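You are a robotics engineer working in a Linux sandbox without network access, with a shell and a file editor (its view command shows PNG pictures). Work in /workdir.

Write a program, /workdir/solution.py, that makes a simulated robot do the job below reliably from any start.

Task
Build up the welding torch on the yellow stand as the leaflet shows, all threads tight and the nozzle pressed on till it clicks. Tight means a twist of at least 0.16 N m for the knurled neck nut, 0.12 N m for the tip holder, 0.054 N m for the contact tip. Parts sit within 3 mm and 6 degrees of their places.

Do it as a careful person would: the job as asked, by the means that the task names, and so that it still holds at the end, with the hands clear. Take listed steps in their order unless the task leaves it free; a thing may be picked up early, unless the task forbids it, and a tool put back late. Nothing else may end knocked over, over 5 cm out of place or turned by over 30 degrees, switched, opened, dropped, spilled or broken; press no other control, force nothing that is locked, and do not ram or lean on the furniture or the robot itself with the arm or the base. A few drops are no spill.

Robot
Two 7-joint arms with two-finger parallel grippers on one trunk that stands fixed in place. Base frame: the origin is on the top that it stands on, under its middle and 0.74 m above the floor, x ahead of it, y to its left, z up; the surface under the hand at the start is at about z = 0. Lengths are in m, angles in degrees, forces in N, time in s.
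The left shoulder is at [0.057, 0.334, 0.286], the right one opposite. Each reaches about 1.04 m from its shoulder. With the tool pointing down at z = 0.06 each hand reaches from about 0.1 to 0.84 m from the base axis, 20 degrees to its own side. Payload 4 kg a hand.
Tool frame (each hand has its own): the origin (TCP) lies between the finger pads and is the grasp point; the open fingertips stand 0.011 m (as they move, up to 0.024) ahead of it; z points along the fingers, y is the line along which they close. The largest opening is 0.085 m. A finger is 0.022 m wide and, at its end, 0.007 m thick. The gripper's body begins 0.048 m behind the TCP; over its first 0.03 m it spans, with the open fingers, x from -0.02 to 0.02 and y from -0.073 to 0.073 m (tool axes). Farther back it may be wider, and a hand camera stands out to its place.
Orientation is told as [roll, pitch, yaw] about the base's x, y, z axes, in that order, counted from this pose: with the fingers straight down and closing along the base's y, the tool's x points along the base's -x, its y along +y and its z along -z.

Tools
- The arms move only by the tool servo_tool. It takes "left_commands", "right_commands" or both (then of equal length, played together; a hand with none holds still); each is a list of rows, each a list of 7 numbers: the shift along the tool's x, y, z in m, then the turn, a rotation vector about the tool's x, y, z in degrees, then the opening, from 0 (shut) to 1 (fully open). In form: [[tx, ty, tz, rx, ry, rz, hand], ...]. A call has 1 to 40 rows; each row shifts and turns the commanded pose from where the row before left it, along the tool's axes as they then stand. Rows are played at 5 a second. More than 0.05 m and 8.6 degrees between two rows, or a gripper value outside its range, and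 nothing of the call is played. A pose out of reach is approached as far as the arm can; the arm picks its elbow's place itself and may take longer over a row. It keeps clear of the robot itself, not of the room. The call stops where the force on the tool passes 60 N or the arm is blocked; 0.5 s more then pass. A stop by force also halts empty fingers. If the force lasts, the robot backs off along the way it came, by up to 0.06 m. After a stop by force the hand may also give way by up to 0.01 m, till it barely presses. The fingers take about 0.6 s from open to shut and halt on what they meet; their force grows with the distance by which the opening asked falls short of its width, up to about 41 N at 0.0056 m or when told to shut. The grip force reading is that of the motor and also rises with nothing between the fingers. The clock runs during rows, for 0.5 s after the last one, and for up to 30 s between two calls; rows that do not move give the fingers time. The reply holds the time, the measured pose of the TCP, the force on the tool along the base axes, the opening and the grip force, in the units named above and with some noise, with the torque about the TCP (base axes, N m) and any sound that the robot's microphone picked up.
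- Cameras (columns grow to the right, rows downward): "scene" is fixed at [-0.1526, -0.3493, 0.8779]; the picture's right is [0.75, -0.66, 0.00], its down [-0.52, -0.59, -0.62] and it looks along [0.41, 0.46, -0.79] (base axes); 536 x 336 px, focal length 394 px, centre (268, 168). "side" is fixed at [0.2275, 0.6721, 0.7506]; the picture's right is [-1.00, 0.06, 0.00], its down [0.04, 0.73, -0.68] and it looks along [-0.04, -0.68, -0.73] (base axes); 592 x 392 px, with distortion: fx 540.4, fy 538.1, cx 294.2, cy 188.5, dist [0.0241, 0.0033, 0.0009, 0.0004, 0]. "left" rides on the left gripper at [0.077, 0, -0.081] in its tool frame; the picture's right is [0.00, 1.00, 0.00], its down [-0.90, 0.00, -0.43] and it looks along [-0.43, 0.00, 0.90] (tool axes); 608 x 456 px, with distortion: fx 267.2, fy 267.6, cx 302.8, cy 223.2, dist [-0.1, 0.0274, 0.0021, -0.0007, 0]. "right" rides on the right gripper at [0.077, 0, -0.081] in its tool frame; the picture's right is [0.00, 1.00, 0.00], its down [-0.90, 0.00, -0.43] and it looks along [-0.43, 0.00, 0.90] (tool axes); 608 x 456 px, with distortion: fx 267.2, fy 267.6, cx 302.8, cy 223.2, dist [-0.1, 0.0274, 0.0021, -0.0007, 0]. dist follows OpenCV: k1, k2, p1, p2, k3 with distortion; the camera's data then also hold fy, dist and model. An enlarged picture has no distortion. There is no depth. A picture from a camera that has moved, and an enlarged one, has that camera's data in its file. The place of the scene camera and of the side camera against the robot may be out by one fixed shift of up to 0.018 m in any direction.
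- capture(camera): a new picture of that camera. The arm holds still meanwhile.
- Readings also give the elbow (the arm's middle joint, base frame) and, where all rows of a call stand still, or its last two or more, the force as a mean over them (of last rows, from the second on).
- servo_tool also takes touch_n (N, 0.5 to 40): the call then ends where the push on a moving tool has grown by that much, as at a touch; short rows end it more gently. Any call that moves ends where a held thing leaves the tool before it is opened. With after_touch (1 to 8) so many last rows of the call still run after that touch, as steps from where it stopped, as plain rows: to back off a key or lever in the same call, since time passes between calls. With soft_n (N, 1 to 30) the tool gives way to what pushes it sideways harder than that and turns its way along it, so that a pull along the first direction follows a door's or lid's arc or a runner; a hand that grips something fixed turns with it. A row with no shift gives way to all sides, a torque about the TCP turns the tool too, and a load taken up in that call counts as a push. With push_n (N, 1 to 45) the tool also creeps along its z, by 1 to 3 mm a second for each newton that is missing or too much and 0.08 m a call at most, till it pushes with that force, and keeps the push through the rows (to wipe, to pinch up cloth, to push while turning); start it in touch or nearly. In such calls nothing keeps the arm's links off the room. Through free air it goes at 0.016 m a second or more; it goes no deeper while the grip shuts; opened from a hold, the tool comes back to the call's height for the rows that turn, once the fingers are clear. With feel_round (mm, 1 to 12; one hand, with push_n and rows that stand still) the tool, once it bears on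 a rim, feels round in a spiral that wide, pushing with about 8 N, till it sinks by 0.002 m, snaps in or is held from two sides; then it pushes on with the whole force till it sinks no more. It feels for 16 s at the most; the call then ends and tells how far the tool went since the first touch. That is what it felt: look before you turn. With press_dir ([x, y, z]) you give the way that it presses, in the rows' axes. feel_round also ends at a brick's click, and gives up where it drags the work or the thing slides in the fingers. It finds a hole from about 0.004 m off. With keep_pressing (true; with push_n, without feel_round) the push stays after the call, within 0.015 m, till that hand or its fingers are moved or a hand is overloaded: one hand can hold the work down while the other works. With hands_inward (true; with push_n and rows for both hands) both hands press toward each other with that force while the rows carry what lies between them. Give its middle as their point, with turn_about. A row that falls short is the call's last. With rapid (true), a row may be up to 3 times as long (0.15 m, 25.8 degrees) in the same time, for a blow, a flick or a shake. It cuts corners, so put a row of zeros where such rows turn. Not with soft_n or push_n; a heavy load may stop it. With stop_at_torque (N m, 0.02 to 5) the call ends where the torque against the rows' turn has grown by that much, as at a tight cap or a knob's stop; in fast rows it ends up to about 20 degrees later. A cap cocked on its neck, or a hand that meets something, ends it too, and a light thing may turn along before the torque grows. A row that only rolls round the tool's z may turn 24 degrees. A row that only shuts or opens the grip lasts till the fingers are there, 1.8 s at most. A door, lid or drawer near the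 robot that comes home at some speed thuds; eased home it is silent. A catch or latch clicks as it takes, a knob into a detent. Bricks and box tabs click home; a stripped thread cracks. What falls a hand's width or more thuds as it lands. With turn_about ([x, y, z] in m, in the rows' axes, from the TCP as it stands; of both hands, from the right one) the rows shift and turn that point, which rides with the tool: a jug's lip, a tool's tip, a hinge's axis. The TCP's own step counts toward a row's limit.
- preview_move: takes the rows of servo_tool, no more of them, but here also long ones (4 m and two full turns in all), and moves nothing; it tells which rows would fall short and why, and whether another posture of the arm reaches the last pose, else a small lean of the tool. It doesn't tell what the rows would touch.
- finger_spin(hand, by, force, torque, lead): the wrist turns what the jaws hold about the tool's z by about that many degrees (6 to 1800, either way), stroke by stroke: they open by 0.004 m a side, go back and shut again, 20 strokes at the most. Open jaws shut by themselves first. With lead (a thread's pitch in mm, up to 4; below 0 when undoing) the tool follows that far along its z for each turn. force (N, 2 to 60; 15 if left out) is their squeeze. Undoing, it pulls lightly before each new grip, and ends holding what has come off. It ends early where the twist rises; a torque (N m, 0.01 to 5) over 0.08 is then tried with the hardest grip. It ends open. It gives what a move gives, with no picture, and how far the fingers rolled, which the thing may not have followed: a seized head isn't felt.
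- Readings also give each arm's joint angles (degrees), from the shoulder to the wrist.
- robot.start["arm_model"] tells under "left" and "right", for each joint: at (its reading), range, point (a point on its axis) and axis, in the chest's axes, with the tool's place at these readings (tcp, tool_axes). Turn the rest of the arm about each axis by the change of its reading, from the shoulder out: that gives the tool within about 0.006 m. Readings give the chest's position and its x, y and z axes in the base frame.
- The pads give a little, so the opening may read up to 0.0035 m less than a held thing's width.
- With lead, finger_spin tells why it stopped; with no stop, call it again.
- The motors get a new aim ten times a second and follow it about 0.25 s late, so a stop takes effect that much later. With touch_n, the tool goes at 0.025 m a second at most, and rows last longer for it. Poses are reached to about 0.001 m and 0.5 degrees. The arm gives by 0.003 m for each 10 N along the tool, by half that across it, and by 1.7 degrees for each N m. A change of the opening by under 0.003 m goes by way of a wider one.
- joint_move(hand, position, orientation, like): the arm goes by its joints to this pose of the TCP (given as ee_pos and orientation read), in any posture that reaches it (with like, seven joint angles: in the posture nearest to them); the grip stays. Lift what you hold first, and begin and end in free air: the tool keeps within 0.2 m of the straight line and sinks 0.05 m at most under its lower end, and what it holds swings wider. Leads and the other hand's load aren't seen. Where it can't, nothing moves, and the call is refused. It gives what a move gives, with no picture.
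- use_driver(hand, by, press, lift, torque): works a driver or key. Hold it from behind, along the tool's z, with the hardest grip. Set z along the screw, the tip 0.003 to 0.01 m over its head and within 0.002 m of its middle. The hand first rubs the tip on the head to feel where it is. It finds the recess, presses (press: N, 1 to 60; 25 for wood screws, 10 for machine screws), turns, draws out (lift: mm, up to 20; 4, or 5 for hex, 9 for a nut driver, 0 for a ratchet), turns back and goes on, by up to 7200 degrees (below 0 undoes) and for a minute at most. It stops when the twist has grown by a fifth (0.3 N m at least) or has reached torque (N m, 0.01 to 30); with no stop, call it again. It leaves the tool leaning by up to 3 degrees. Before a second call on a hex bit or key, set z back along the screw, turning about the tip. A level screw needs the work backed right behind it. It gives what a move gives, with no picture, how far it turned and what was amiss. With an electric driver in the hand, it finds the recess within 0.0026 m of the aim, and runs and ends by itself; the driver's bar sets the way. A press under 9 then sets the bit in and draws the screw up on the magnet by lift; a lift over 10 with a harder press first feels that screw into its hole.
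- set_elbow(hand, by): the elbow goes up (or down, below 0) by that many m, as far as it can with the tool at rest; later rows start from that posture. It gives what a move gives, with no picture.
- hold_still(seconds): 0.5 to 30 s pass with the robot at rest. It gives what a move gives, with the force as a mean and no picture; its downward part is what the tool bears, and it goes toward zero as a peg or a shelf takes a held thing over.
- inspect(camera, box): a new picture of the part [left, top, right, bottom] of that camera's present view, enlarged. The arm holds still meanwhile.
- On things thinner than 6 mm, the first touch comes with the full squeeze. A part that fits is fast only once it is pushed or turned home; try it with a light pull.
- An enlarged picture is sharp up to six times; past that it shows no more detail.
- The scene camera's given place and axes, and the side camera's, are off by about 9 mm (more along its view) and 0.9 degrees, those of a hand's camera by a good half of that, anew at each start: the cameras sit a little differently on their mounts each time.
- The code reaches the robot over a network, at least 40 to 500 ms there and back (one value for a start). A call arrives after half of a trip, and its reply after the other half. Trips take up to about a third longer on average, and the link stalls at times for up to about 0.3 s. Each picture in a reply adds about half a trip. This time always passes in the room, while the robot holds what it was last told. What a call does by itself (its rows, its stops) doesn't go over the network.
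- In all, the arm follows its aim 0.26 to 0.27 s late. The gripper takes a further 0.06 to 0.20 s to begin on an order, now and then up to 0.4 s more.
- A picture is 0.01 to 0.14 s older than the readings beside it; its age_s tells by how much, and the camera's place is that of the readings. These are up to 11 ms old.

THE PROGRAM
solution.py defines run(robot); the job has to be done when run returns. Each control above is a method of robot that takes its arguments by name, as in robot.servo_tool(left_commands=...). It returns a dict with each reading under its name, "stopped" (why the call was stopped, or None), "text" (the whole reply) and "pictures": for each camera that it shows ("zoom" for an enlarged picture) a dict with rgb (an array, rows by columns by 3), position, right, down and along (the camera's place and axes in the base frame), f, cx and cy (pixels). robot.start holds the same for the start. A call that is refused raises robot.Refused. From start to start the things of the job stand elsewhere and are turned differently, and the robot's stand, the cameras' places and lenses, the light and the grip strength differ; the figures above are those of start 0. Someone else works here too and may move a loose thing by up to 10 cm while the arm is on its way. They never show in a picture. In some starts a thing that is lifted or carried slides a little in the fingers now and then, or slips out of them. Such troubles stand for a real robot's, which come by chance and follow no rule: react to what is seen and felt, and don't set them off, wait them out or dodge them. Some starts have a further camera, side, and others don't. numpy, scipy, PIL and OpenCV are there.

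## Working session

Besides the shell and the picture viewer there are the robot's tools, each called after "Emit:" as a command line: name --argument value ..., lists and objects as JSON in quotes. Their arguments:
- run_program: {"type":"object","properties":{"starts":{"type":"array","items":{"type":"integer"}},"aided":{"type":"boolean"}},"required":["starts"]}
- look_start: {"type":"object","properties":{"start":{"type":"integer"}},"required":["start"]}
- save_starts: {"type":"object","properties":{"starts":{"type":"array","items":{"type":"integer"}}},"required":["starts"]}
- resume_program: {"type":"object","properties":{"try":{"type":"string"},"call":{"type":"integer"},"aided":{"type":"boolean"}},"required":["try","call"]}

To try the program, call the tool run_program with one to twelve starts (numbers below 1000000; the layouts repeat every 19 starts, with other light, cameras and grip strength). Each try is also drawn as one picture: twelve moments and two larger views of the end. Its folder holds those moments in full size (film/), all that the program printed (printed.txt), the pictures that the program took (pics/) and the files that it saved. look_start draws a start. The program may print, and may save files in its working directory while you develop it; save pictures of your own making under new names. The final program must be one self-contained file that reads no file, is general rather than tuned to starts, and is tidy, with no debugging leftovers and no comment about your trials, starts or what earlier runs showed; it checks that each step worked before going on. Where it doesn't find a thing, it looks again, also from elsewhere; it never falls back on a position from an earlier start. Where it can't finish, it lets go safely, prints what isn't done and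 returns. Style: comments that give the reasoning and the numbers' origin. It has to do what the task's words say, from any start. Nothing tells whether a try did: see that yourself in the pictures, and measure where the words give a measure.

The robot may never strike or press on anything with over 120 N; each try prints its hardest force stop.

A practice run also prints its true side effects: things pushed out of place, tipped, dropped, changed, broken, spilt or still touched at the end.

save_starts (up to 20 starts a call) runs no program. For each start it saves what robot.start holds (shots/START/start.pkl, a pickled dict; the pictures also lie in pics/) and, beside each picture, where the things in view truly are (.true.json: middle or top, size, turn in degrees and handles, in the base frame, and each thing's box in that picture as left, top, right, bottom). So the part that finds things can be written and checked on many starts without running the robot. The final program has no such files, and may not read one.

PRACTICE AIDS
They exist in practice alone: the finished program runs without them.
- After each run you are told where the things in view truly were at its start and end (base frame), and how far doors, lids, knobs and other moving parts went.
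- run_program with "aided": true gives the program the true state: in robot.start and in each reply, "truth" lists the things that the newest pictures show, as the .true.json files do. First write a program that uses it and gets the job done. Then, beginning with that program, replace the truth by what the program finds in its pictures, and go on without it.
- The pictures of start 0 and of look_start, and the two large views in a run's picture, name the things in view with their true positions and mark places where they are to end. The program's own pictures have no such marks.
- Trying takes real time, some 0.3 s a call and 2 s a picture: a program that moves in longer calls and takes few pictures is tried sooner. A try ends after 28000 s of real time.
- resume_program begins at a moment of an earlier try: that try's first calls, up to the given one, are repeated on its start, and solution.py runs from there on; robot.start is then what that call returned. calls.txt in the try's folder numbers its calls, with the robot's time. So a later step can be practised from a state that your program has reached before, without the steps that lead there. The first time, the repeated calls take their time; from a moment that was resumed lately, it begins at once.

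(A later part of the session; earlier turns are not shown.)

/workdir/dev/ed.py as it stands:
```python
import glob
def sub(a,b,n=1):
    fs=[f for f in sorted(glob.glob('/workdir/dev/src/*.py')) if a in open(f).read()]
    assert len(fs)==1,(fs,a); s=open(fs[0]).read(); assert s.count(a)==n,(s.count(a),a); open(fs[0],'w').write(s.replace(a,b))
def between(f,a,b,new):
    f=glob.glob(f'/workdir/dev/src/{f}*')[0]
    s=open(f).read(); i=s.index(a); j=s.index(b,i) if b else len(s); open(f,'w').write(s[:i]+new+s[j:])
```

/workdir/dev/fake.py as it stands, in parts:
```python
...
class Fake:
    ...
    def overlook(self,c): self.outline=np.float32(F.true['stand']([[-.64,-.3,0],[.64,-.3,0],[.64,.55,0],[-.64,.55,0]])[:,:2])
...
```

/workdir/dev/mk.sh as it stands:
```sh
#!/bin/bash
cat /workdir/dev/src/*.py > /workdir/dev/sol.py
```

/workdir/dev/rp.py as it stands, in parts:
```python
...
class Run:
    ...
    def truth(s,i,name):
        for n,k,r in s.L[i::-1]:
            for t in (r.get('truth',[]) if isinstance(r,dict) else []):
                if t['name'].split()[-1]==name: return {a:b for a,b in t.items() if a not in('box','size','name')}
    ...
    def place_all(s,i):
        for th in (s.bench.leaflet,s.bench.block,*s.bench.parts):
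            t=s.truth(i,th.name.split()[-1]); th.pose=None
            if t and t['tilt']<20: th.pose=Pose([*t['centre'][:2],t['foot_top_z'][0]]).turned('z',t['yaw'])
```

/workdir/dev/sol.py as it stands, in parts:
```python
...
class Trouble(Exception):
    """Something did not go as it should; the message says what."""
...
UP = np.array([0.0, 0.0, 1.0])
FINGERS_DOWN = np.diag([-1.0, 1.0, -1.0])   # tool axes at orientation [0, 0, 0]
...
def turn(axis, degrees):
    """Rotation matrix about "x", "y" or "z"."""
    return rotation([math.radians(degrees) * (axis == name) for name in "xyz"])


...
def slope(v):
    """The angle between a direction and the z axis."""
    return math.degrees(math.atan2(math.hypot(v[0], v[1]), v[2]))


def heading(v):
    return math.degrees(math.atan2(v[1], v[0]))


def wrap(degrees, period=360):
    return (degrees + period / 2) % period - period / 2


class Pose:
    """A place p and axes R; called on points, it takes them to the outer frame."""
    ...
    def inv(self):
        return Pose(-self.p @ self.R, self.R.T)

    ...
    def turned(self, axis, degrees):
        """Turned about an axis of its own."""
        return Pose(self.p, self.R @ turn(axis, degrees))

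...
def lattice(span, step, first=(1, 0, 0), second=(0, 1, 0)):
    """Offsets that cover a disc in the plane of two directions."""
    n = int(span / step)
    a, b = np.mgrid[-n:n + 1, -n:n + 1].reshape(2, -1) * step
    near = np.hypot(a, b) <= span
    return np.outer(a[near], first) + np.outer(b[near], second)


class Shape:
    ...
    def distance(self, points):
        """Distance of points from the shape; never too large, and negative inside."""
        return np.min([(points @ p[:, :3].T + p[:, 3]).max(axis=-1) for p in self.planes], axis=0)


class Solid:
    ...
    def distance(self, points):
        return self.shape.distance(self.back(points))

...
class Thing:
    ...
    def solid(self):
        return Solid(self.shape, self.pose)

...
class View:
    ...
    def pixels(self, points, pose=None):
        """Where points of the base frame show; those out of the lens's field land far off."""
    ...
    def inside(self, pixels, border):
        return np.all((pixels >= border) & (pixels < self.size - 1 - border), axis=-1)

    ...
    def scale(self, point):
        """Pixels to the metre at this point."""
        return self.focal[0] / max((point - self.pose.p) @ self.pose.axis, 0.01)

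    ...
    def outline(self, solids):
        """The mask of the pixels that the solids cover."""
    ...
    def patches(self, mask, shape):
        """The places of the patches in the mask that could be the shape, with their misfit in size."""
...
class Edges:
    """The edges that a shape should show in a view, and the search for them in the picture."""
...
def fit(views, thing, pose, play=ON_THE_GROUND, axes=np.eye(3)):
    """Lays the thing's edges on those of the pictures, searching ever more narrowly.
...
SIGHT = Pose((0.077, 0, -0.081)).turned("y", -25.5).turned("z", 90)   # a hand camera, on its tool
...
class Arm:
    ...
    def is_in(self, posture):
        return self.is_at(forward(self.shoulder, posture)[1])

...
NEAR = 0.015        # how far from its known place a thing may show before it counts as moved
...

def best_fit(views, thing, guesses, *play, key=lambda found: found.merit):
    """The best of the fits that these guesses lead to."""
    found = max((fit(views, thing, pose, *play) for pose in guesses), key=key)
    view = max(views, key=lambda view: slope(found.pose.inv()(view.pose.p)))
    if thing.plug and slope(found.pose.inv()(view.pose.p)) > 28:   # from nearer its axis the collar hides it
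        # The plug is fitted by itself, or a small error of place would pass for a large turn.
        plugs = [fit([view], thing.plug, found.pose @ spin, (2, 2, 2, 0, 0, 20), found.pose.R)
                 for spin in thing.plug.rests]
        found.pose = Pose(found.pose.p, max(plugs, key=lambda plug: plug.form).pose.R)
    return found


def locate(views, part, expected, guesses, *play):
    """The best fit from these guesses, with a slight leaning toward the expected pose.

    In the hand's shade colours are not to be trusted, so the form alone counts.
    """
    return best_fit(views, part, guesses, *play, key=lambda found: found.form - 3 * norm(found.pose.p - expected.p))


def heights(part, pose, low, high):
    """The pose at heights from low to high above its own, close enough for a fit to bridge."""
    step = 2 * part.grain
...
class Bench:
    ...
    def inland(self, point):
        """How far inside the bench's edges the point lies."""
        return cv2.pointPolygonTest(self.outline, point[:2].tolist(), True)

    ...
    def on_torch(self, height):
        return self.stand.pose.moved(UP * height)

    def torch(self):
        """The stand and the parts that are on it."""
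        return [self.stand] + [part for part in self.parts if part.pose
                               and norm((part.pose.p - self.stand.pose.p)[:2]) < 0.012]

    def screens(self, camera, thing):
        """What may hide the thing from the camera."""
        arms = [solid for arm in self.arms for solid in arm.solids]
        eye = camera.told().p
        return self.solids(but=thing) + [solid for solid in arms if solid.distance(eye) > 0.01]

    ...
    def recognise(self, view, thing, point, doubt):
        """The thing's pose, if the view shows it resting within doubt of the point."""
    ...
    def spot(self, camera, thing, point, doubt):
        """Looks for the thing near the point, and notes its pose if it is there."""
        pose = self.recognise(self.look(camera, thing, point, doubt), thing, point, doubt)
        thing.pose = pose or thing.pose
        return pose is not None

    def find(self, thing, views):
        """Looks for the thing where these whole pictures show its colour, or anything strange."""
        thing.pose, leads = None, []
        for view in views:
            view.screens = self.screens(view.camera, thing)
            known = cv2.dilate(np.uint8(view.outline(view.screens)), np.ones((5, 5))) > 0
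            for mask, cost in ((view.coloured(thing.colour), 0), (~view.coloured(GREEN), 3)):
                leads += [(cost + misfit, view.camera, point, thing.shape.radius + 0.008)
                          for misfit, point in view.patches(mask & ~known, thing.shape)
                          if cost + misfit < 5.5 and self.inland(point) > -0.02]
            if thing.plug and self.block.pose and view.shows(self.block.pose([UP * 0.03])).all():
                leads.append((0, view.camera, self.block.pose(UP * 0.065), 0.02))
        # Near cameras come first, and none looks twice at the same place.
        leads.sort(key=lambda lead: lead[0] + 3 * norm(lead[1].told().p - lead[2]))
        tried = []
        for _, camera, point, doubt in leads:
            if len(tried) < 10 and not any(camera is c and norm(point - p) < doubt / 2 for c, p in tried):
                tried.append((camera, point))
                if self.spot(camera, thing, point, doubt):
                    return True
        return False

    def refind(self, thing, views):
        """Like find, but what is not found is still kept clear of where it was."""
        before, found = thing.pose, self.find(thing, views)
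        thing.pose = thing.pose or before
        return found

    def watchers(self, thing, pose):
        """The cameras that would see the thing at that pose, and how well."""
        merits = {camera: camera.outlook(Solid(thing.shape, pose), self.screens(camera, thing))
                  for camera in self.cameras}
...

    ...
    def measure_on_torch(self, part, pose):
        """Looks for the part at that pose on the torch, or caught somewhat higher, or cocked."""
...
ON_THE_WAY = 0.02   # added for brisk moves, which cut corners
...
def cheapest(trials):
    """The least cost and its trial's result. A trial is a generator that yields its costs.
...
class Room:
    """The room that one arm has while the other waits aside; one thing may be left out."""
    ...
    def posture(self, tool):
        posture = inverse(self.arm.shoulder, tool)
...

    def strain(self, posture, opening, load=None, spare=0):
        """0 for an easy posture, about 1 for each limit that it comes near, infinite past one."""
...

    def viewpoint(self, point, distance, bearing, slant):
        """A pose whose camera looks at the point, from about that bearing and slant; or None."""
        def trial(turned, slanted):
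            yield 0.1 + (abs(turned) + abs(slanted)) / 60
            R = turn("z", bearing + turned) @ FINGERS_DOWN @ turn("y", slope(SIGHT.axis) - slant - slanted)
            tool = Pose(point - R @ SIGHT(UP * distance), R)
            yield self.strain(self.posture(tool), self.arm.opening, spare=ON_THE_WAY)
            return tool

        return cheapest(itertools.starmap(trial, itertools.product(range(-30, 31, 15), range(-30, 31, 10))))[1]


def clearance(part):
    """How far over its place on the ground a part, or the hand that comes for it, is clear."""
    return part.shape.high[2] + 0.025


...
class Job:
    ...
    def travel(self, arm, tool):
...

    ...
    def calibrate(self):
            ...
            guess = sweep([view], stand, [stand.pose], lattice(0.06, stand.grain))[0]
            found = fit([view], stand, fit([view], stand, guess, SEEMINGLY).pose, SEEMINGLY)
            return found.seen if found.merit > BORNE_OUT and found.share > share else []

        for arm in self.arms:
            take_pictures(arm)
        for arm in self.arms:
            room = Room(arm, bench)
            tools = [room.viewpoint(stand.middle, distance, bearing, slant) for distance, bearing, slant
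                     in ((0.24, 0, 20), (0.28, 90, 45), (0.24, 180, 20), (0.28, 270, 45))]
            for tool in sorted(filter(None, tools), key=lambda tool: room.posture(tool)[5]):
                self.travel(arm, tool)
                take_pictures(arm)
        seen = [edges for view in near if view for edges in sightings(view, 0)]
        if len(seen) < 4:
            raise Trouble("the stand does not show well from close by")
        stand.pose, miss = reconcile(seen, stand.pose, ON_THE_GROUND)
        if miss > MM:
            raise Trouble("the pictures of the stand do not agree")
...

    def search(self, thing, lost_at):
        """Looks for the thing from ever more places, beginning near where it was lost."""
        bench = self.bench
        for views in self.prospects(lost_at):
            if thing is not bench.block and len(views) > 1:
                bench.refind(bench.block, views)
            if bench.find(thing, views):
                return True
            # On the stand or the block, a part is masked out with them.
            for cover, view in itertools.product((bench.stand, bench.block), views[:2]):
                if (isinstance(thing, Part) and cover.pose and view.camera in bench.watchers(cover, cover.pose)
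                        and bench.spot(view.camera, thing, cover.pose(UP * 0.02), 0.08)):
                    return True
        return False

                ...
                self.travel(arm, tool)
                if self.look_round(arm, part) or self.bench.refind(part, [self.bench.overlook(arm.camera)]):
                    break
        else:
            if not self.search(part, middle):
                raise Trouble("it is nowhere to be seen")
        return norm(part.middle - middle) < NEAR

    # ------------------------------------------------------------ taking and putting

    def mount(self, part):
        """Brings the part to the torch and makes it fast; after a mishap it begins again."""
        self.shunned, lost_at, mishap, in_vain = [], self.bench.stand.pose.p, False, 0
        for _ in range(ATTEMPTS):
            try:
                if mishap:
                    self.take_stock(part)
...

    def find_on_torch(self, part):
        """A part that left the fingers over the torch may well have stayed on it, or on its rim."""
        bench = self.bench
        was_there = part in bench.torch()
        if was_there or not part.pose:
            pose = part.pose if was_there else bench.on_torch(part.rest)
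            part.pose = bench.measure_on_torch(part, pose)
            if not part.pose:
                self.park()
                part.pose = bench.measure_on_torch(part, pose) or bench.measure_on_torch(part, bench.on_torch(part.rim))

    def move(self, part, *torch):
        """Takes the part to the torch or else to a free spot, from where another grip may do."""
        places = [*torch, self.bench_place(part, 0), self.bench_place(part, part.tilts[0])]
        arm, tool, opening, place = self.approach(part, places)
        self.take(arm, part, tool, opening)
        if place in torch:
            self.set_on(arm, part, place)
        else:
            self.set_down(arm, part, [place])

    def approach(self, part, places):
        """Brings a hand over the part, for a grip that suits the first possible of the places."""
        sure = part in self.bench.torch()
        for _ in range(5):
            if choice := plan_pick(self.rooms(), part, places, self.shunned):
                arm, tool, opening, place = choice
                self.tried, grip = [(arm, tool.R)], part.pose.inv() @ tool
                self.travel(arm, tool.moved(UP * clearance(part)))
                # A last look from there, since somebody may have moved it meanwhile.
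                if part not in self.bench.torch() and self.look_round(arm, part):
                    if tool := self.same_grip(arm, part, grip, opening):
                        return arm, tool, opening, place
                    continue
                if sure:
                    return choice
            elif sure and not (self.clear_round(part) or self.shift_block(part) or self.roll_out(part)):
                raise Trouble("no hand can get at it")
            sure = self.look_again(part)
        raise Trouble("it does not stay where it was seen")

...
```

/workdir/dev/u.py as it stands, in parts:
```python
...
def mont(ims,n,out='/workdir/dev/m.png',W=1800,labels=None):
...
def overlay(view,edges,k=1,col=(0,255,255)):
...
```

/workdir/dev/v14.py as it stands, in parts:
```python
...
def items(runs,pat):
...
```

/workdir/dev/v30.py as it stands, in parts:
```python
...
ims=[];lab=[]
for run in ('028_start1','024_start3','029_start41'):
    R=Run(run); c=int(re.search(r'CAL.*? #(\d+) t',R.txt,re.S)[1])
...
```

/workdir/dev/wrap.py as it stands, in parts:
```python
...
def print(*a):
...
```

```bash
cd /workdir/runs; grep -H "reco neck\|held neck\|DROP torch\|PLAN torch" 029_*/log.txt | grep -v " NO " | sed 's/029_start//; s/.log.txt//' | cut -c1-150 | head -70
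```

```text
41: #45 t111 reco neck ri OK s0.67 sh0.98 c0.24 alt0.48 [ 0.2981 -0.4614  0.065 ] tilt0.0 err [-0.9 -0.4  0. ] T0 0.5s
41:PLAN torch neck right lean -10 [ 0.2988 -0.4623  0.08  ] q [-33.  26. 128.   6.  36.  15.]
41: #56 t136 reco neck ri OK s0.71 sh0.98 c0.27 alt0.36 [ 0.2989 -0.4611  0.065 ] tilt0.0 err [-0.1 -0.1 -0. ] T0 0.3s
41:The DROP torch neck way [0.3039, -0.2719, 0.2189]
41: #107 t271 reco neck le OK s0.68 sh1.00 c0.25 alt0.50 [ 0.3113 -0.2861  0.055 ] tilt0.0 err [ 2.3 -1.1  0. ] T0 1.4s
41:PLAN torch neck left lean 10 [ 0.3119 -0.2852  0.07  ] q [-64.  57.  59. -10.  59.  64.]
41: #110 t292 reco neck le OK s0.73 sh1.00 c0.35 alt0.22 [ 0.3094 -0.2846  0.055 ] tilt0.0 err [0.4 0.4 0. ] T0 0.3s
41: #116 t312 held neck le OK s0.68 sh0.96 c0.26 alt0.00 [ 0.1909 -0.1393  0.2099] tilt0.2 err [-0.1  0.7 -0.1] T0 0.5s
41: #184 t447 held neck le OK s0.63 sh0.99 c0.34 alt0.00 [ 0.1905 -0.1401  0.206 ] tilt0.2 err [-0.5 -0.1 -3. ] T4 0.5s
41:PLAN torch neck left lean 10 [0.4486 0.1394 0.0667] q [-32.  34. 113.  18.  29. -78.]
41: #356 t811 reco neck le OK s0.79 sh1.00 c0.20 alt0.37 [0.4848 0.1741 0.0097] tilt92.0 err [ 1.8 -0.9 -0.3] T92 1.4s
41:PLAN torch neck left lean -30 [0.4807 0.1701 0.0247] q [  3.  74.  64. -36.  95. 153.]
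41: #360 t829 reco neck le OK s0.55 sh1.00 c0.22 alt0.00 [0.4838 0.1743 0.0097] tilt92.0 err [ 0.8 -0.7 -0.3] T92 0.3s
41:PLAN torch neck left lean -30 [0.4811 0.1716 0.0246] q [  3.  74.  64. -36.  96. 153.]
41: #368 t858 held neck le OK s0.67 sh0.59 c0.07 alt0.00 [ 0.1907 -0.1431  0.2106] tilt0.2 err [-0.3 -0.1  0.6] T0 0.6s
41: #370 t861 held neck le OK s0.88 sh0.60 c0.09 alt0.00 [ 0.1902 -0.1374  0.2089] tilt0.3 err [ 0.2 -0.4  0.9] T1 0.7s
41: #410 t939 reco neck sc OK s0.53 sh0.57 c0.22 alt0.44 [ 0.1142 -0.2072  0.0399] tilt50.0 err [-75.8 -67.2 -98.1] T0 2.6s
41:PLAN torch neck left lean 40 [ 0.0913 -0.2026  0.0775] q [-97.  39. 105.  41.  28.  16.]
41: #426 t1023 reco neck ri OK s0.51 sh0.71 c0.61 alt0.42 [ 0.2244 -0.1942  0.0205] tilt94.0 err [  34.4  -54.2 -117.5] T0 3.0s
41:PLAN torch neck right lean -60 [ 0.2351 -0.205   0.0413] q [ 41.  50. 110.  -4.  65. 133.]
41: #470 t1144 reco neck le OK s0.56 sh0.65 c0.40 alt0.65 [ 0.1726 -0.1019  0.0646] tilt0.0 err [-17.4  38.1 -73.4] T0 2.1s
41:PLAN torch neck left lean -10 [ 0.173  -0.1029  0.0796] q [-74.  41.  93.  -2.  56.  -6.]
41: #763 t2076 reco neck ri OK s0.48 sh0.52 c0.91 alt0.52 [ 0.1786 -0.0861  0.0576] tilt36.0 err [-11.4  53.9 -80.4] T0 3.9s
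41:PLAN torch neck right lean 0 [ 0.188  -0.0855  0.0804] q [  31.   36.  125.   37.   50. -130.]
41: #830 t2297 reco neck ri OK s0.52 sh0.73 c0.54 alt0.42 [ 0.1822 -0.1052  0.0216] tilt96.0 err [  -7.8   34.8 -116.4] T0 4.4s
41:PLAN torch neck NONE
41: #1145 t3352 reco neck ri OK s0.56 sh0.66 c0.14 alt0.31 [ 0.0348 -0.2176  0.0097] tilt92.0 err [-155.2  -77.6 -128.3] T0 2.4s
41:PLAN torch neck NONE
41: #1174 t3444 reco neck sc OK s0.53 sh0.60 c0.29 alt0.44 [ 0.1131 -0.2068  0.0386] tilt52.0 err [-76.9 -66.8 -99.4] T0 3.5s
41:PLAN torch neck left lean -60 [ 0.12   -0.2077  0.0493] q [-79.  55.  70. -10.  67. -86.]
41:PLAN torch neck right lean -10 [ 0.1917 -0.1395  0.1673] q [ 48.   9. 128.   7.  53.  29.]
41: #1365 t4156 held neck ri+sc OK s0.71 sh0.99 c0.12 alt0.00 [ 0.1929 -0.1379  0.2081] tilt0.0 err [2.9 2.1 3.1] T1 2.9s
41: #1367 t4165 held neck ri OK s0.63 sh0.99 c0.13 alt0.00 [ 0.1905 -0.14    0.2091] tilt0.2 err [-2.5  2.   3.1] T1 0.9s
41: #1370 t4173 held neck ri+sc OK s0.68 sh0.99 c0.12 alt0.00 [ 0.1897 -0.14    0.2096] tilt0.2 err [3.7 2.  2.6] T1 2.8s
41: #1439 t4312 held neck ri+sc OK s0.67 sh0.99 c0.14 alt0.00 [ 0.189  -0.1392  0.2098] tilt0.6 err [2.  0.8 3.8] T0 2.4s
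41: #1441 t4321 held neck ri OK s0.58 sh0.99 c0.16 alt0.00 [ 0.1896 -0.141   0.2106] tilt0.3 err [-0.4  3.   4.6] T0 0.7s
41: #1444 t4326 held neck ri+sc OK s0.67 sh0.99 c0.12 alt0.00 [ 0.1892 -0.1402  0.208 ] tilt0.4 err [2.2 0.8 4. ] T1 2.5s
41: #1604 t4656 held neck ri+sc OK s0.57 sh0.98 c0.13 alt0.00 [0.4483 0.1414 0.1872] tilt0.1 err [0.3 3.4 0.2] T0 2.2s
41: #1607 t4660 held neck ri+sc OK s0.61 sh0.97 c0.16 alt0.00 [0.4491 0.1403 0.1891] tilt0.1 err [0.1 3.3 0.1] T0 2.1s
41:PLAN torch neck right lean -10 [0.4507 0.141  0.0709] q [50. 62. 49.  1. 80.  5.]
41: #1614 t4692 reco neck ri OK s0.55 sh1.00 c0.32 alt0.26 [0.4501 0.1372 0.055 ] tilt0.0 err [0.1 0.2 0. ] T0 0.3s
41:PLAN torch neck right lean -10 [0.4498 0.1383 0.07  ] q [ 54.  58.  57.  -8.  71. -49.]
41: #1616 t4711 reco neck ri OK s0.63 sh1.00 c0.30 alt0.28 [0.4494 0.1371 0.055 ] tilt0.0 err [-0.6  0.1  0. ] T0 0.2s
41: #1623 t4730 held neck ri+sc OK s0.60 sh0.88 c0.12 alt0.00 [ 0.189  -0.1407  0.2092] tilt0.3 err [1.  0.3 0.2] T0 2.5s
41: #1625 t4741 held neck ri OK s0.68 sh0.88 c0.06 alt0.00 [ 0.1903 -0.1409  0.2077] tilt0.3 err [-0.7  0.1  0.7] T0 0.8s
41: #1628 t4746 held neck ri+sc OK s0.68 sh0.87 c0.12 alt0.00 [ 0.1899 -0.1414  0.2087] tilt1.2 err [-0.1 -0.4  0.7] T0 2.4s
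49: #44 t91 reco neck sc OK s0.76 sh0.92 c0.20 alt0.35 [ 0.8418 -0.0094  0.065 ] tilt0.0 err [ 2.8 -0.4  0. ] T0 0.5s
49:PLAN torch neck right lean 30 [ 0.8375 -0.0115  0.0607] q [21. 69. 42.  4. 40. -8.]
49: #54 t109 reco neck ri OK s0.61 sh1.00 c0.31 alt0.16 [ 0.8388 -0.0096  0.065 ] tilt0.0 err [-0.2 -0.6  0. ] T0 0.3s
49:The DROP torch neck way [0.7496, -0.0404, 0.2052]
49: #79 t148 reco neck le OK s0.55 sh0.71 c0.15 alt0.48 [ 0.8104 -0.0999  0.0097] tilt92.0 err [ 6.4 57.1 -0.3] T92 1.6s
49:PLAN torch neck NONE
49: #87 t175 reco neck ri OK s0.76 sh1.00 c0.18 alt0.30 [ 0.8043 -0.1576  0.0097] tilt92.0 err [ 0.3 -0.6 -0.3] T92 1.8s
49:PLAN torch neck right lean -120 [ 0.7929 -0.1465  0.0335] q [ 24.  71.  40. -30.  62. -98.]
49: #90 t191 reco neck ri OK s0.71 sh0.97 c0.30 alt0.04 [ 0.8029 -0.1553  0.0097] tilt92.0 err [-1.1  1.7 -0.3] T92 0.5s
49: #97 t208 held neck ri+le OK s0.58 sh1.00 c0.61 alt0.00 [ 0.519  -0.2817  0.1487] tilt91.8 err [0.  0.3 3.7] T95 2.2s
49:PLAN torch neck right lean 50 [ 0.5147 -0.2951  0.0333] q [-24.  49. 119.  82.  44.  40.]
49: #104 t233 reco neck ri OK s0.60 sh0.72 c0.19 alt0.08 [ 0.5156 -0.2816  0.0097] tilt92.0 err [-1.4 -1.6 -0.3] T92 0.4s
49: #111 t253 held neck ri+sc OK s0.62 sh1.00 c0.49 alt0.00 [ 0.5362 -0.1104  0.2086] tilt0.3 err [ 0.2 -0.4 -1.4] T1 2.2s
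49: #116 t268 held neck ri+le OK s0.65 sh1.00 c0.49 alt0.00 [ 0.5395 -0.1088  0.2186] tilt0.4 err [0.5 0.2 0.6] T1 1.9s
49: #121 t284 held neck ri+sc OK s0.57 sh1.00 c0.38 alt0.00 [ 0.5391 -0.1085  0.2083] tilt0.3 err [-0.9  0.5 -0.7] T3 2.0s
49: #192 t425 held neck ri+le OK s0.69 sh1.00 c0.30 alt0.00 [ 0.539  -0.111   0.2106] tilt12.0 err [-0.  -0.   1.6] T12 2.1s
49: #196 t438 held neck ri+sc OK s0.73 sh1.00 c0.33 alt0.00 [ 0.5394 -0.1104  0.2143] tilt0.9 err [ 0.4 -0.4  0.3] T1 2.1s
49: #220 t475 reco neck ri OK s0.69 sh1.00 c0.22 alt0.29 [ 0.467  -0.1713  0.0097] tilt92.0 err [ 1.  -0.3 -0.3] T92 1.4s
49:PLAN torch neck right lean -80 [ 0.4683 -0.1885  0.0293] q [ 27.  42. 105. -18.  39. 127.]
49: #222 t487 reco neck ri OK s0.59 sh1.00 c0.28 alt0.24 [ 0.4675 -0.1705  0.0097] tilt92.0 err [ 1.5  0.5 -0.3] T92 0.5s
49:PLAN torch neck left lean -70 [ 0.4685 -0.1841  0.03  ] q [-45.  54.  81. -27.  32.  62.]
49: #226 t502 reco neck le OK s0.66 sh1.00 c0.26 alt0.24 [ 0.4679 -0.1704  0.0097] tilt92.0 err [ 1.9  0.6 -0.3] T92 0.9s
49: #250 t535 reco neck ri OK s0.68 sh1.00 c0.23 alt0.33 [ 0.4658 -0.172   0.0097] tilt92.0 err [-0.2  0.  -0.3] T92 1.5s
49:PLAN torch neck right lean -70 [ 0.4673 -0.1855  0.03  ] q [ 33.  46. 101. -27.  47. 138.]
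```

```bash
cd /workdir/dev; export OMP_NUM_THREADS=1 OPENBLAS_NUM_THREADS=1; cat > e3.py <<'E'
from ed import *
between('60','def best_fit','def locate','''def best_fit(views, thing, guesses, *play, key=lambda found: found.merit):
    """The best of the fits that these guesses lead to."""
    found = max((fit(views, thing, pose, *play) for pose in guesses), key=key)
    if thing.plug:
        found.pose = rolled(views, thing, found.pose)
    return found


def rolled(views, neck, pose):
    """The neck's pose with the roll that its plug shows, or else with the one that it had."""
    if neck.pose:
        pose = pose.turned("z", heading(neck.pose.R[:, 0] @ pose.R))
    view = max(views, key=lambda view: slope(pose.inv()(view.pose.p)))
    if slope(pose.inv()(view.pose.p)) < 28:   # from so near its axis the collar hides the plug
        return pose
    # The plug is fitted by itself, or a small error of place would pass for a large turn.
    plugs = [fit([view], neck.plug, pose @ spin, (2, 2, 2, 0, 0, 20), pose.R) for spin in neck.plug.rests]
    best = max(plugs, key=lambda plug: plug.form + 0.04 * abs(plug.pose.R[:, 0] @ pose.R[:, 0]))
    return Pose(pose.p, best.pose.R)


''')
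sub("view.patches(mask & ~known, thing.shape)","view.patches(mask & ~known, (thing.plug or thing).shape)")
between('70','    def viewpoint','def clearance','''    def viewpoint(self, point, distance, slant, bearing, spread):
        """A pose whose camera looks at the point, from about that slant and bearing; or None."""
        def trial(turned, slanted):
            yield 0.1 + abs(turned) / (2 * spread) + abs(slanted) / 60
            R = turn("z", bearing + turned) @ FINGERS_DOWN @ turn("y", slope(SIGHT.axis) - slant - slanted)
            tool = Pose(point - R @ SIGHT(UP * distance), R)
            yield self.strain(self.posture(tool), self.arm.opening, spare=ON_THE_WAY)
            return tool

        options = itertools.product(range(-spread, spread + 1, 15), range(-30, 31, 10))
        return cheapest(itertools.starmap(trial, options))[1]


''')
sub('''            tools = [room.viewpoint(stand.middle, distance, bearing, slant) for distance, bearing, slant
                     in ((0.24, 0, 20), (0.28, 90, 45), (0.24, 180, 20), (0.28, 270, 45))]
''','''            tools = [room.viewpoint(stand.middle, distance, slant, bearing, 30) for distance, slant, bearing
                     in ((0.24, 20, 0), (0.28, 45, 90), (0.24, 20, 180), (0.28, 45, 270))]
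''')
between('80','    def search(self','    # ------------------------------------------------------------ taking and putting','''    def vantages(self, point, distance, slant):
        """Brings one hand's camera to look at the point, and then the other's."""
        for arm in sorted(self.arms, key=lambda arm: arm.is_in(arm.aside)):
            bearing = heading(arm.shoulder - point)
            if tool := Room(arm, self.bench).viewpoint(point, distance, slant, bearing, 180):
                self.travel(arm, tool)
                yield arm.camera

    def prospects(self, near):
        """Whole pictures: from the lookouts, then from all over the bench."""
        yield self.overlook()
        points = [point for point in near * (1, 1, 0) + lattice(0.9, 0.3) if self.bench.inland(point) > 0]
        for point in sorted(points, key=lambda point: norm(point - near)):
            for camera in self.vantages(point, 0.45, 10):
                yield [self.bench.overlook(camera)]

    def search(self, thing, lost_at):
        """Looks for the thing from ever more places, till a look from close by bears it out."""
        bench = self.bench
        for views in self.prospects(lost_at):
            if thing is not bench.block and len(views) > 1:
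                bench.refind(bench.block, views)
            if (bench.find(thing, views) or bench.find_on_top(thing, views[:2])) and self.look_closely(thing):
                return True
            thing.pose = None
        return False

    def look_closely(self, thing):
        """Measures the thing anew; from above, except where only a slant shows its plug."""
        slant = 55 if thing.plug and slope(thing.pose.axis) < 30 else 10
        return any(self.look_round(camera, thing) or self.bench.refind(thing, [self.bench.overlook(camera)])
                   for camera in self.vantages(thing.middle, 0.28, slant))

    def look_round(self, camera, part):
        """Measures the part's neighbours, then the part; tells if that was seen in its place."""
        bench = self.bench
        for thing in (bench.block, *self.undone):
            if (thing.pose and thing is not part and thing.solid.distance(part.middle) < 0.1
                    and camera in bench.watchers(thing, thing.pose)
                    and not bench.spot(camera, thing, thing.middle, NEAR)):
                bench.refind(thing, [bench.overlook(camera)])
        return bench.spot(camera, part, part.middle, NEAR)

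    def look_again(self, part):
        """Finds the part anew; tells if it was still about in its place."""
        middle = part.middle
        if not (self.look_closely(part) or self.search(part, middle)):
            raise Trouble("it is nowhere to be seen")
        return norm(part.middle - middle) < NEAR

    def find_on_torch(self, part):
        """A part that left the fingers over the torch may well have stayed on it, or on its rim."""
        def seen():
            return any(map(bench.measure_on_torch, [part] * 2, poses))

        bench = self.bench
        if not part.pose or part in bench.torch():
            part.pose = part.pose or bench.on_torch(part.rest)
            poses = [part.pose, bench.on_torch(part.rim)]
            if not (seen() or any(seen() for _ in self.vantages(part.middle, 0.28, 55))):
                part.pose = None

''')
between('80','''    def find_on_torch(self, part):
        """A part that left the fingers over the torch may well have stayed on it, or on its rim."""
        bench = self.bench
        was''','    def move(self','')
sub("self.look_round(arm, part):\n                    if tool","self.look_round(arm.camera, part):\n                    if tool")
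sub('''    def refind(self''','''    def find_on_top(self, thing, views):
        """Looks for a part on the stand and the block, where find masks it out with them."""
        return isinstance(thing, Part) and any(
            view.camera in self.watchers(base, base.pose) and self.spot(view.camera, thing, base.pose(UP * 0.02), 0.08)
            for base in (self.stand, self.block) if base.pose for view in views)

    def refind(self''')
E
python e3.py; ./mk.sh; grep -n "find_on_torch" src/*
```

```text
src/80_job.py:255:    def find_on_torch(self, part):
src/80_job.py:299:        self.find_on_torch(part)
src/80_job.py:302:                self.find_on_torch(under)
src/80_job.py:483:                self.find_on_torch(part)
src/80_job.py:512:        self.find_on_torch(part)
```

```bash
cd /workdir/dev; export OMP_NUM_THREADS=1 OPENBLAS_NUM_THREADS=1; cat > e4.py <<'E'
from ed import *
between('80','    def find_on_torch','    # ------------------------------------------------------------ taking and putting','''    def find_on_torch(self, part):
        """A part that left the fingers over the torch may well have stayed on it, or on its rim."""
        bench = self.bench
        if not part.pose or part in bench.torch():
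            part.pose = part.pose or bench.on_torch(part.rest)
            found = bench.measure_on_torch(part, part.pose)
            if not found and any(self.vantages(part.middle, 0.28, 55)):
                found = (bench.measure_on_torch(part, part.pose)
                         or bench.measure_on_torch(part, bench.on_torch(part.rim)))
            part.pose = found

''')
E
python e4.py; ./mk.sh
cat > v31.py <<'E'
"""roll of a neck on the bench"""
from v14 import *
import os
runs=sorted(os.path.basename(os.path.dirname(p)) for p in glob.glob('/workdir/runs/029*/rec.pkl'))
for run,R,i,kind,name,cams,mid,tilt in items(runs,'reco neck .* T(0|92) '):
    t=R.truth(i,name); c=np.array(t['centre'])
    if c[2]>0.06: continue
    v=R.view(i); R.place_all(i); part=R.parts[name]; part.pose=None; B=R.bench
    if not v.inside(v.pixels(c),30): continue
    v.screens=[s for s in B.screens(v.camera,part) if v.outline([s]).any()]
    P=B.recognise(v,part,c,NEAR)
    if not P: print(run[9:],i,cams,'NO',t['tilt']); continue
    fs=[fit([v],part,P.turned('z',a),(5,5,0,0,0,1)) for a in (0,45,90,135)]
    print(run[9:],i,cams,t['tilt'],f"slope {slope(P.inv()(v.pose.p)):.0f} d {norm(P.inv()(v.pose.p)):.2f}",'yaw err',round(wrap(heading(P.R[:,0])-t['yaw'],180)) if t['tilt']<5 else '',np.round([f.merit for f in fs],2))
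E
(python v17.py > /tmp/a.txt 2>&1 & python v31.py > /tmp/b.txt 2>&1; wait); cut -c1-50 /tmp/a.txt; cat /tmp/b.txt
```

```text
022_start0 70 ['le', 'sc'] err -0.4 true 2.0 ['az 
022_start14 82 ['ri', 'le'] err 0.5 true 2.0 ['az 
022_start14 124 ['ri', 'le'] err 1.4 true 0.0 ['az
022_start2 78 ['ri', 'le'] err -0.4 true 5.0 ['az 
022_start2 104 ['ri', 'sc'] err 1.0 true 5.0 ['az 
022_start3 64 ['ri', 'si'] err 1.2 true 6.0 ['az 1
022_start3 164 ['ri', 'si'] err -0.0 true 3.0 ['az
022_start3 346 ['ri', 'si'] err -85.4 true -16.0 [
022_start5 60 ['ri', 'sc'] err -0.6 true 2.0 ['az 
022_start9 76 ['ri', 'le'] err 1.0 true 2.0 ['az -
024_start0 70 ['le', 'sc'] err 0.6 true 2.0 ['az 3
024_start0 73 ['le', 'sc'] err -0.3 true 16.0 ['az
024_start0 76 ['le', 'sc'] err -1.6 true -7.0 ['az
024_start0 102 ['le', 'sc'] err 0.0 true 9.0 ['az 
024_start0 105 ['le', 'sc'] err -1.2 true -5.0 ['a
024_start10 60 ['ri', 'le'] err -0.6 true 2.0 ['az
024_start10 63 ['ri', 'le'] err 1.2 true -3.0 ['az
024_start10 66 ['ri', 'le'] err 1.3 true -8.0 ['az
024_start10 92 ['ri', 'sc'] err -1.7 true -10.0 ['
024_start10 95 ['ri', 'le'] err -0.3 true 5.0 ['az
024_start10 150 ['ri', 'sc'] err -1.6 true -7.0 ['
024_start10 153 ['ri', 'le'] err -0.8 true 2.0 ['a
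024_start10 156 ['ri', 'sc'] err -1.1 true -2.0 ['
024_start12 61 ['ri', 'sc'] err 1.1 true 2.0 ['az 
024_start3 63 ['ri', 'si'] err -0.5 true 5.0 ['az 
024_start3 66 ['ri', 'si'] err -0.0 true 1.0 ['az 
024_start5 60 ['ri', 'sc'] err -1.3 true 2.0 ['az 
024_start5 86 ['ri', 'sc'] err -1.3 true 3.0 ['az 
024_start8 61 ['ri', 'le'] err 1.2 true 2.0 ['az 4
024_start8 91 ['ri', 'le'] err 0.0 true -1.0 ['az 
024_start8 94 ['ri', 'le'] err -0.8 true -3.0 ['az
```

```bash
cd /workdir/dev; export OMP_NUM_THREADS=1 OPENBLAS_NUM_THREADS=1; sed -i "s/'reco neck .\* T(0|92) '/'reco neck'/; s/if c\[2\]>0.06: continue/if c[2]>0.06 or t['tilt'] not in (0,92): continue/" v31.py; python v31.py
```

```text
41 77 ['sc'] 0 slope 45 d 1.27 yaw err 4 [0.87 0.75 0.72 0.76]
41 81 ['le'] 0 slope 44 d 0.83 yaw err -2 [0.83 0.77 0.75 0.77]
41 82 ['ri'] 0 slope 12 d 0.62 yaw err -11 [0.73 0.73 0.73 0.73]
41 83 ['ri'] 0 slope 12 d 0.62 yaw err -17 [0.72 0.73 0.72 0.73]
41 91 ['le'] 0 slope 8 d 0.46 yaw err -15 [0.72 0.73 0.73 0.73]
41 99 ['ri'] 0 slope 10 d 0.46 yaw err -16 [0.71 0.71 0.71 0.71]
41 100 ['ri'] 0 slope 10 d 0.46 yaw err -16 [0.73 0.71 0.73 0.71]
41 107 ['le'] 0 slope 35 d 0.52 yaw err -3 [0.7  0.67 0.64 0.68]
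41 110 ['le'] 0 slope 12 d 0.31 yaw err -19 [0.75 0.75 0.75 0.75]
41 352 ['le'] 92 slope 79 d 0.30 yaw err  [0.59 0.44 0.53 0.63]
41 354 ['le'] 92 slope 87 d 0.32 yaw err  [0.74 0.69 0.68 0.82]
41 356 ['le'] 92 slope 88 d 0.32 yaw err  [0.84 0.75 0.85 0.76]
41 358 ['le'] NO 92
41 360 ['le'] 92 slope 77 d 0.29 yaw err  [0.6  0.54 0.53 0.69]
41 362 ['le'] NO 92
41 1614 ['ri'] 0 slope 19 d 0.30 yaw err 59 [0.57 0.57 0.58 0.58]
41 1616 ['ri'] 0 slope 19 d 0.30 yaw err 51 [0.66 0.67 0.66 0.65]
49 79 ['le'] 92 slope 133 d 0.78 yaw err  [0.8  0.58 0.49 0.59]
49 83 ['ri'] 92 slope 88 d 0.28 yaw err  [0.74 0.59 0.59 0.59]
49 86 ['ri'] 92 slope 88 d 0.28 yaw err  [0.82 0.69 0.72 0.74]
49 87 ['ri'] 92 slope 88 d 0.28 yaw err  [0.83 0.69 0.72 0.75]
49 90 ['ri'] 92 slope 111 d 0.20 yaw err  [0.77 0.59 0.56 0.58]
49 104 ['ri'] 92 slope 45 d 0.24 yaw err  [0.68 0.56 0.56 0.57]
49 220 ['ri'] 92 slope 97 d 0.58 yaw err  [0.79 0.68 0.78 0.71]
49 222 ['ri'] 92 slope 98 d 0.25 yaw err  [0.68 0.51 0.53 0.62]
49 226 ['le'] 92 slope 90 d 0.26 yaw err  [0.67 0.51 0.68 0.73]
49 250 ['ri'] 92 slope 96 d 0.58 yaw err  [0.7  0.58 0.61 0.63]
49 252 ['ri'] 92 slope 93 d 0.25 yaw err  [0.74 0.62 0.64 0.61]
52 79 ['si'] 92 slope 118 d 0.80 yaw err  [0.79 0.71 0.62 0.67]
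52 80 ['le'] 92 slope 51 d 0.79 yaw err  [0.68 0.69 0.69 0.69]
52 83 ['ri'] 92 slope 73 d 0.76 yaw err  [0.7  0.68 0.7  0.67]
52 86 ['ri'] 92 slope 77 d 0.27 yaw err  [0.71 0.52 0.56 0.52]
52 89 ['ri'] NO 92
52 92 ['ri'] 92 slope 82 d 0.29 yaw err  [0.7  0.55 0.59 0.55]
52 95 ['ri'] NO 92
54 82 ['si'] 0 slope 59 d 0.86 yaw err -1 [0.85 0.64 0.6  0.7 ]
54 86 ['si'] 0 slope 59 d 0.86 yaw err -1 [0.75 0.68 0.64 0.67]
54 92 ['ri'] 0 slope 12 d 0.61 yaw err -61 [0.71 0.73 0.7  0.73]
54 98 ['le'] NO 0
54 107 ['ri'] 0 slope 11 d 0.45 yaw err -62 [0.73 0.72 0.73 0.72]
54 114 ['le'] 0 slope 37 d 0.54 yaw err -83 [0.68 0.69 0.73 0.7 ]
54 119 ['ri'] 0 slope 19 d 0.29 yaw err -53 [0.62 0.61 0.61 0.61]
55 76 ['ri'] 0 slope 39 d 0.76 yaw err -2 [0.69 0.61 0.64 0.63]
55 77 ['sc'] 0 slope 41 d 1.06 yaw err 16 [0.76 0.76 0.76 0.76]
55 78 ['si'] 0 slope 42 d 1.82 yaw err 1 [0.82 0.78 0.76 0.77]
55 82 ['ri'] 0 slope 39 d 0.76 yaw err -84 [0.67 0.67 0.7  0.67]
55 86 ['le'] 0 slope 17 d 0.28 yaw err 5 [0.59 0.57 0.59 0.57]
55 91 ['le'] 0 slope 18 d 0.28 yaw err 6 [0.59 0.59 0.59 0.6 ]
55 346 ['le'] 0 slope 18 d 0.28 yaw err -71 [0.61 0.62 0.62 0.62]
55 348 ['le'] 0 slope 18 d 0.28 yaw err -62 [0.6  0.61 0.6  0.61]
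```

```bash
cd /workdir/dev; export OMP_NUM_THREADS=1 OPENBLAS_NUM_THREADS=1; cat > e5.py <<'E'
from ed import *
between('60','def best_fit','def locate','''def best_fit(views, thing, guesses, play, axes=np.eye(3), *, key):
    """The best of the fits that these guesses lead to."""
    found = max((fit(views, thing, pose, play, axes) for pose in guesses), key=key)
    if not thing.plug:
        return found
    # The neck keeps its roll unless the plug shows another; from near its axis the collar hides it.
    if thing.pose:
        found.pose = found.pose.turned("z", heading(thing.pose.R[:, 0] @ found.pose.R))
    pose, view = found.pose, max(views, key=lambda view: slope(found.pose.inv()(view.pose.p)))
    if slope(pose.inv()(view.pose.p)) < 28:
        return found

    def rolled(spin):
        # The plug is fitted by itself, or a small error of place would pass for a large turn.
        plug = fit([view], thing.plug, pose @ spin, (2, 2, 2, 0, 0, 20), pose.R)
        whole = fit(views, thing, Pose(pose.p, plug.pose.R), (*play[:3], 0, 0, 0), axes)
        return plug.form + WH * whole.form + 0.04 * abs(plug.pose.R[:, 0] @ pose.R[:, 0]), whole

    return max(map(rolled, thing.plug.rests), key=lambda each: each[0])[1]


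WH=2
''')
E
python e5.py; ./mk.sh
(python v17.py > /tmp/a.txt 2>&1 & python v31.py > /tmp/b.txt 2>&1; wait); grep -o "err [-0-9.]*" /tmp/a.txt | tr -d 'er\n'; echo; sed 's/yaw err//; s/slope//' /tmp/b.txt
```

```text
 -0.4 0.3 1.4 -0.3 0.7 1.2 -0.0 -0.6 -0.8 1.0 0.6 0.0 -1.6 0.0 -1.2 -0.6 1.2 1.3 -1.7 -0.3 -1.8 -0.8 -1.2 1.1 -0.5 -0.2 -1.4 -1.0 1.0 0.0 -0.7
41 77 ['sc'] 0  45 d 1.27  4 [0.87 0.75 0.72 0.76]
41 81 ['le'] 0  44 d 0.83  -2 [0.84 0.77 0.75 0.77]
41 82 ['ri'] 0  12 d 0.62  -11 [0.73 0.73 0.73 0.73]
41 83 ['ri'] 0  12 d 0.62  -17 [0.72 0.73 0.72 0.73]
41 91 ['le'] 0  8 d 0.46  -15 [0.72 0.73 0.73 0.73]
41 99 ['ri'] 0  10 d 0.46  -16 [0.71 0.71 0.71 0.71]
41 100 ['ri'] 0  10 d 0.46  -16 [0.73 0.71 0.73 0.71]
41 107 ['le'] 0  35 d 0.52  -3 [0.71 0.67 0.64 0.68]
41 110 ['le'] 0  12 d 0.31  -19 [0.75 0.75 0.75 0.75]
41 352 ['le'] 92  79 d 0.30   [0.58 0.53 0.53 0.62]
41 354 ['le'] 92  87 d 0.32   [0.71 0.66 0.66 0.82]
41 356 ['le'] 92  88 d 0.32   [0.83 0.74 0.85 0.75]
41 358 ['le'] 92  73 d 0.27   [0.74 0.41 0.48 0.46]
41 360 ['le'] 92  77 d 0.29   [0.59 0.56 0.51 0.71]
41 362 ['le'] NO 92
41 1614 ['ri'] 0  19 d 0.30  59 [0.57 0.57 0.58 0.58]
41 1616 ['ri'] 0  19 d 0.30  51 [0.66 0.67 0.66 0.65]
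49 79 ['le'] 92  133 d 0.78   [0.8  0.58 0.49 0.59]
49 83 ['ri'] 92  88 d 0.28   [0.74 0.59 0.59 0.58]
49 86 ['ri'] 92  88 d 0.28   [0.83 0.7  0.72 0.75]
49 87 ['ri'] 92  88 d 0.28   [0.83 0.69 0.72 0.75]
49 90 ['ri'] 92  111 d 0.20   [0.77 0.59 0.56 0.58]
49 104 ['ri'] 92  45 d 0.24   [0.69 0.57 0.57 0.57]
49 220 ['ri'] 92  97 d 0.58   [0.8  0.68 0.78 0.7 ]
49 222 ['ri'] 92  98 d 0.25   [0.64 0.52 0.55 0.69]
49 226 ['le'] 92  90 d 0.26   [0.69 0.52 0.55 0.74]
49 250 ['ri'] 92  96 d 0.58   [0.63 0.68 0.59 0.63]
49 252 ['ri'] 92  93 d 0.25   [0.7  0.69 0.64 0.65]
52 79 ['si'] 92  118 d 0.80   [0.78 0.71 0.62 0.67]
52 80 ['le'] 92  51 d 0.79   [0.69 0.69 0.69 0.69]
52 83 ['ri'] 92  73 d 0.76   [0.69 0.69 0.69 0.68]
52 86 ['ri'] 92  77 d 0.27   [0.72 0.55 0.57 0.54]
52 89 ['ri'] NO 92
52 92 ['ri'] 92  82 d 0.29   [0.71 0.54 0.59 0.56]
52 95 ['ri'] NO 92
54 82 ['si'] 0  59 d 0.86  -1 [0.85 0.64 0.6  0.69]
54 86 ['si'] 0  59 d 0.86  -1 [0.75 0.67 0.65 0.67]
54 92 ['ri'] 0  12 d 0.61  -61 [0.71 0.73 0.7  0.73]
54 98 ['le'] NO 0
54 107 ['ri'] 0  11 d 0.45  -62 [0.73 0.72 0.73 0.72]
54 114 ['le'] 0  37 d 0.54  -2 [0.75 0.69 0.67 0.7 ]
54 119 ['ri'] 0  19 d 0.29  -53 [0.62 0.61 0.61 0.61]
55 76 ['ri'] 0  39 d 0.76  -2 [0.69 0.62 0.65 0.63]
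55 77 ['sc'] 0  41 d 1.06  28 [0.77 0.76 0.77 0.76]
55 78 ['si'] 0  42 d 1.82  1 [0.82 0.78 0.76 0.77]
55 82 ['ri'] 0  39 d 0.76  -1 [0.71 0.66 0.68 0.66]
55 86 ['le'] 0  17 d 0.28  5 [0.59 0.57 0.59 0.57]
55 91 ['le'] 0  18 d 0.28  6 [0.59 0.59 0.59 0.6 ]
55 346 ['le'] 0  18 d 0.28  -71 [0.61 0.62 0.62 0.62]
55 348 ['le'] 0  18 d 0.28  -62 [0.6  0.61 0.6  0.61]
```

```bash
cd /workdir/dev; export OMP_NUM_THREADS=1 OPENBLAS_NUM_THREADS=1; cat > v32.py <<'E'
from rp import *
import sys
ims=[];lab=[]
for a in sys.argv[1:]:
    run,ii=a.split(':'); R=Run(run if '_' in run else '029_start'+run)
    for i in map(int,ii.split(',')):
        t=R.truth(i,'neck'); c=np.array(t['centre']); v=R.view(i); R.place_all(i); part=R.parts['neck']; part.pose=None; B=R.bench
        v.screens=[s for s in B.screens(v.camera,part) if v.outline([s]).any()]
        sol.BORNE_OUT=0.2; P=B.recognise(v,part,c,NEAR); f=fit([v],part,P,(3,3,0,0,0,0))
        at=v.pixels(P(UP*0.008)); r=int(0.016*v.scale(P.p)); k=max(1,round(150/r))
        for im in (cv2.resize(v.rgb,None,fx=k,fy=k,interpolation=cv2.INTER_CUBIC),overlay(v,Edges(v,part.shape,P),k)):
            x,y=np.int32(at*k); ims.append(cv2.resize(im[max(0,y-r*k):y+r*k,max(0,x-r*k):x+r*k],(260,260))); lab.append(f'{run[-2:]} {i} m{f.merit:.2f} sh{f.share:.2f}')
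mont(ims,6,labels=lab)
E
python v32.py 41:352,354,356,360,362 49:222,226,252,86 52:86,89,95
```

```text
(no output)
```

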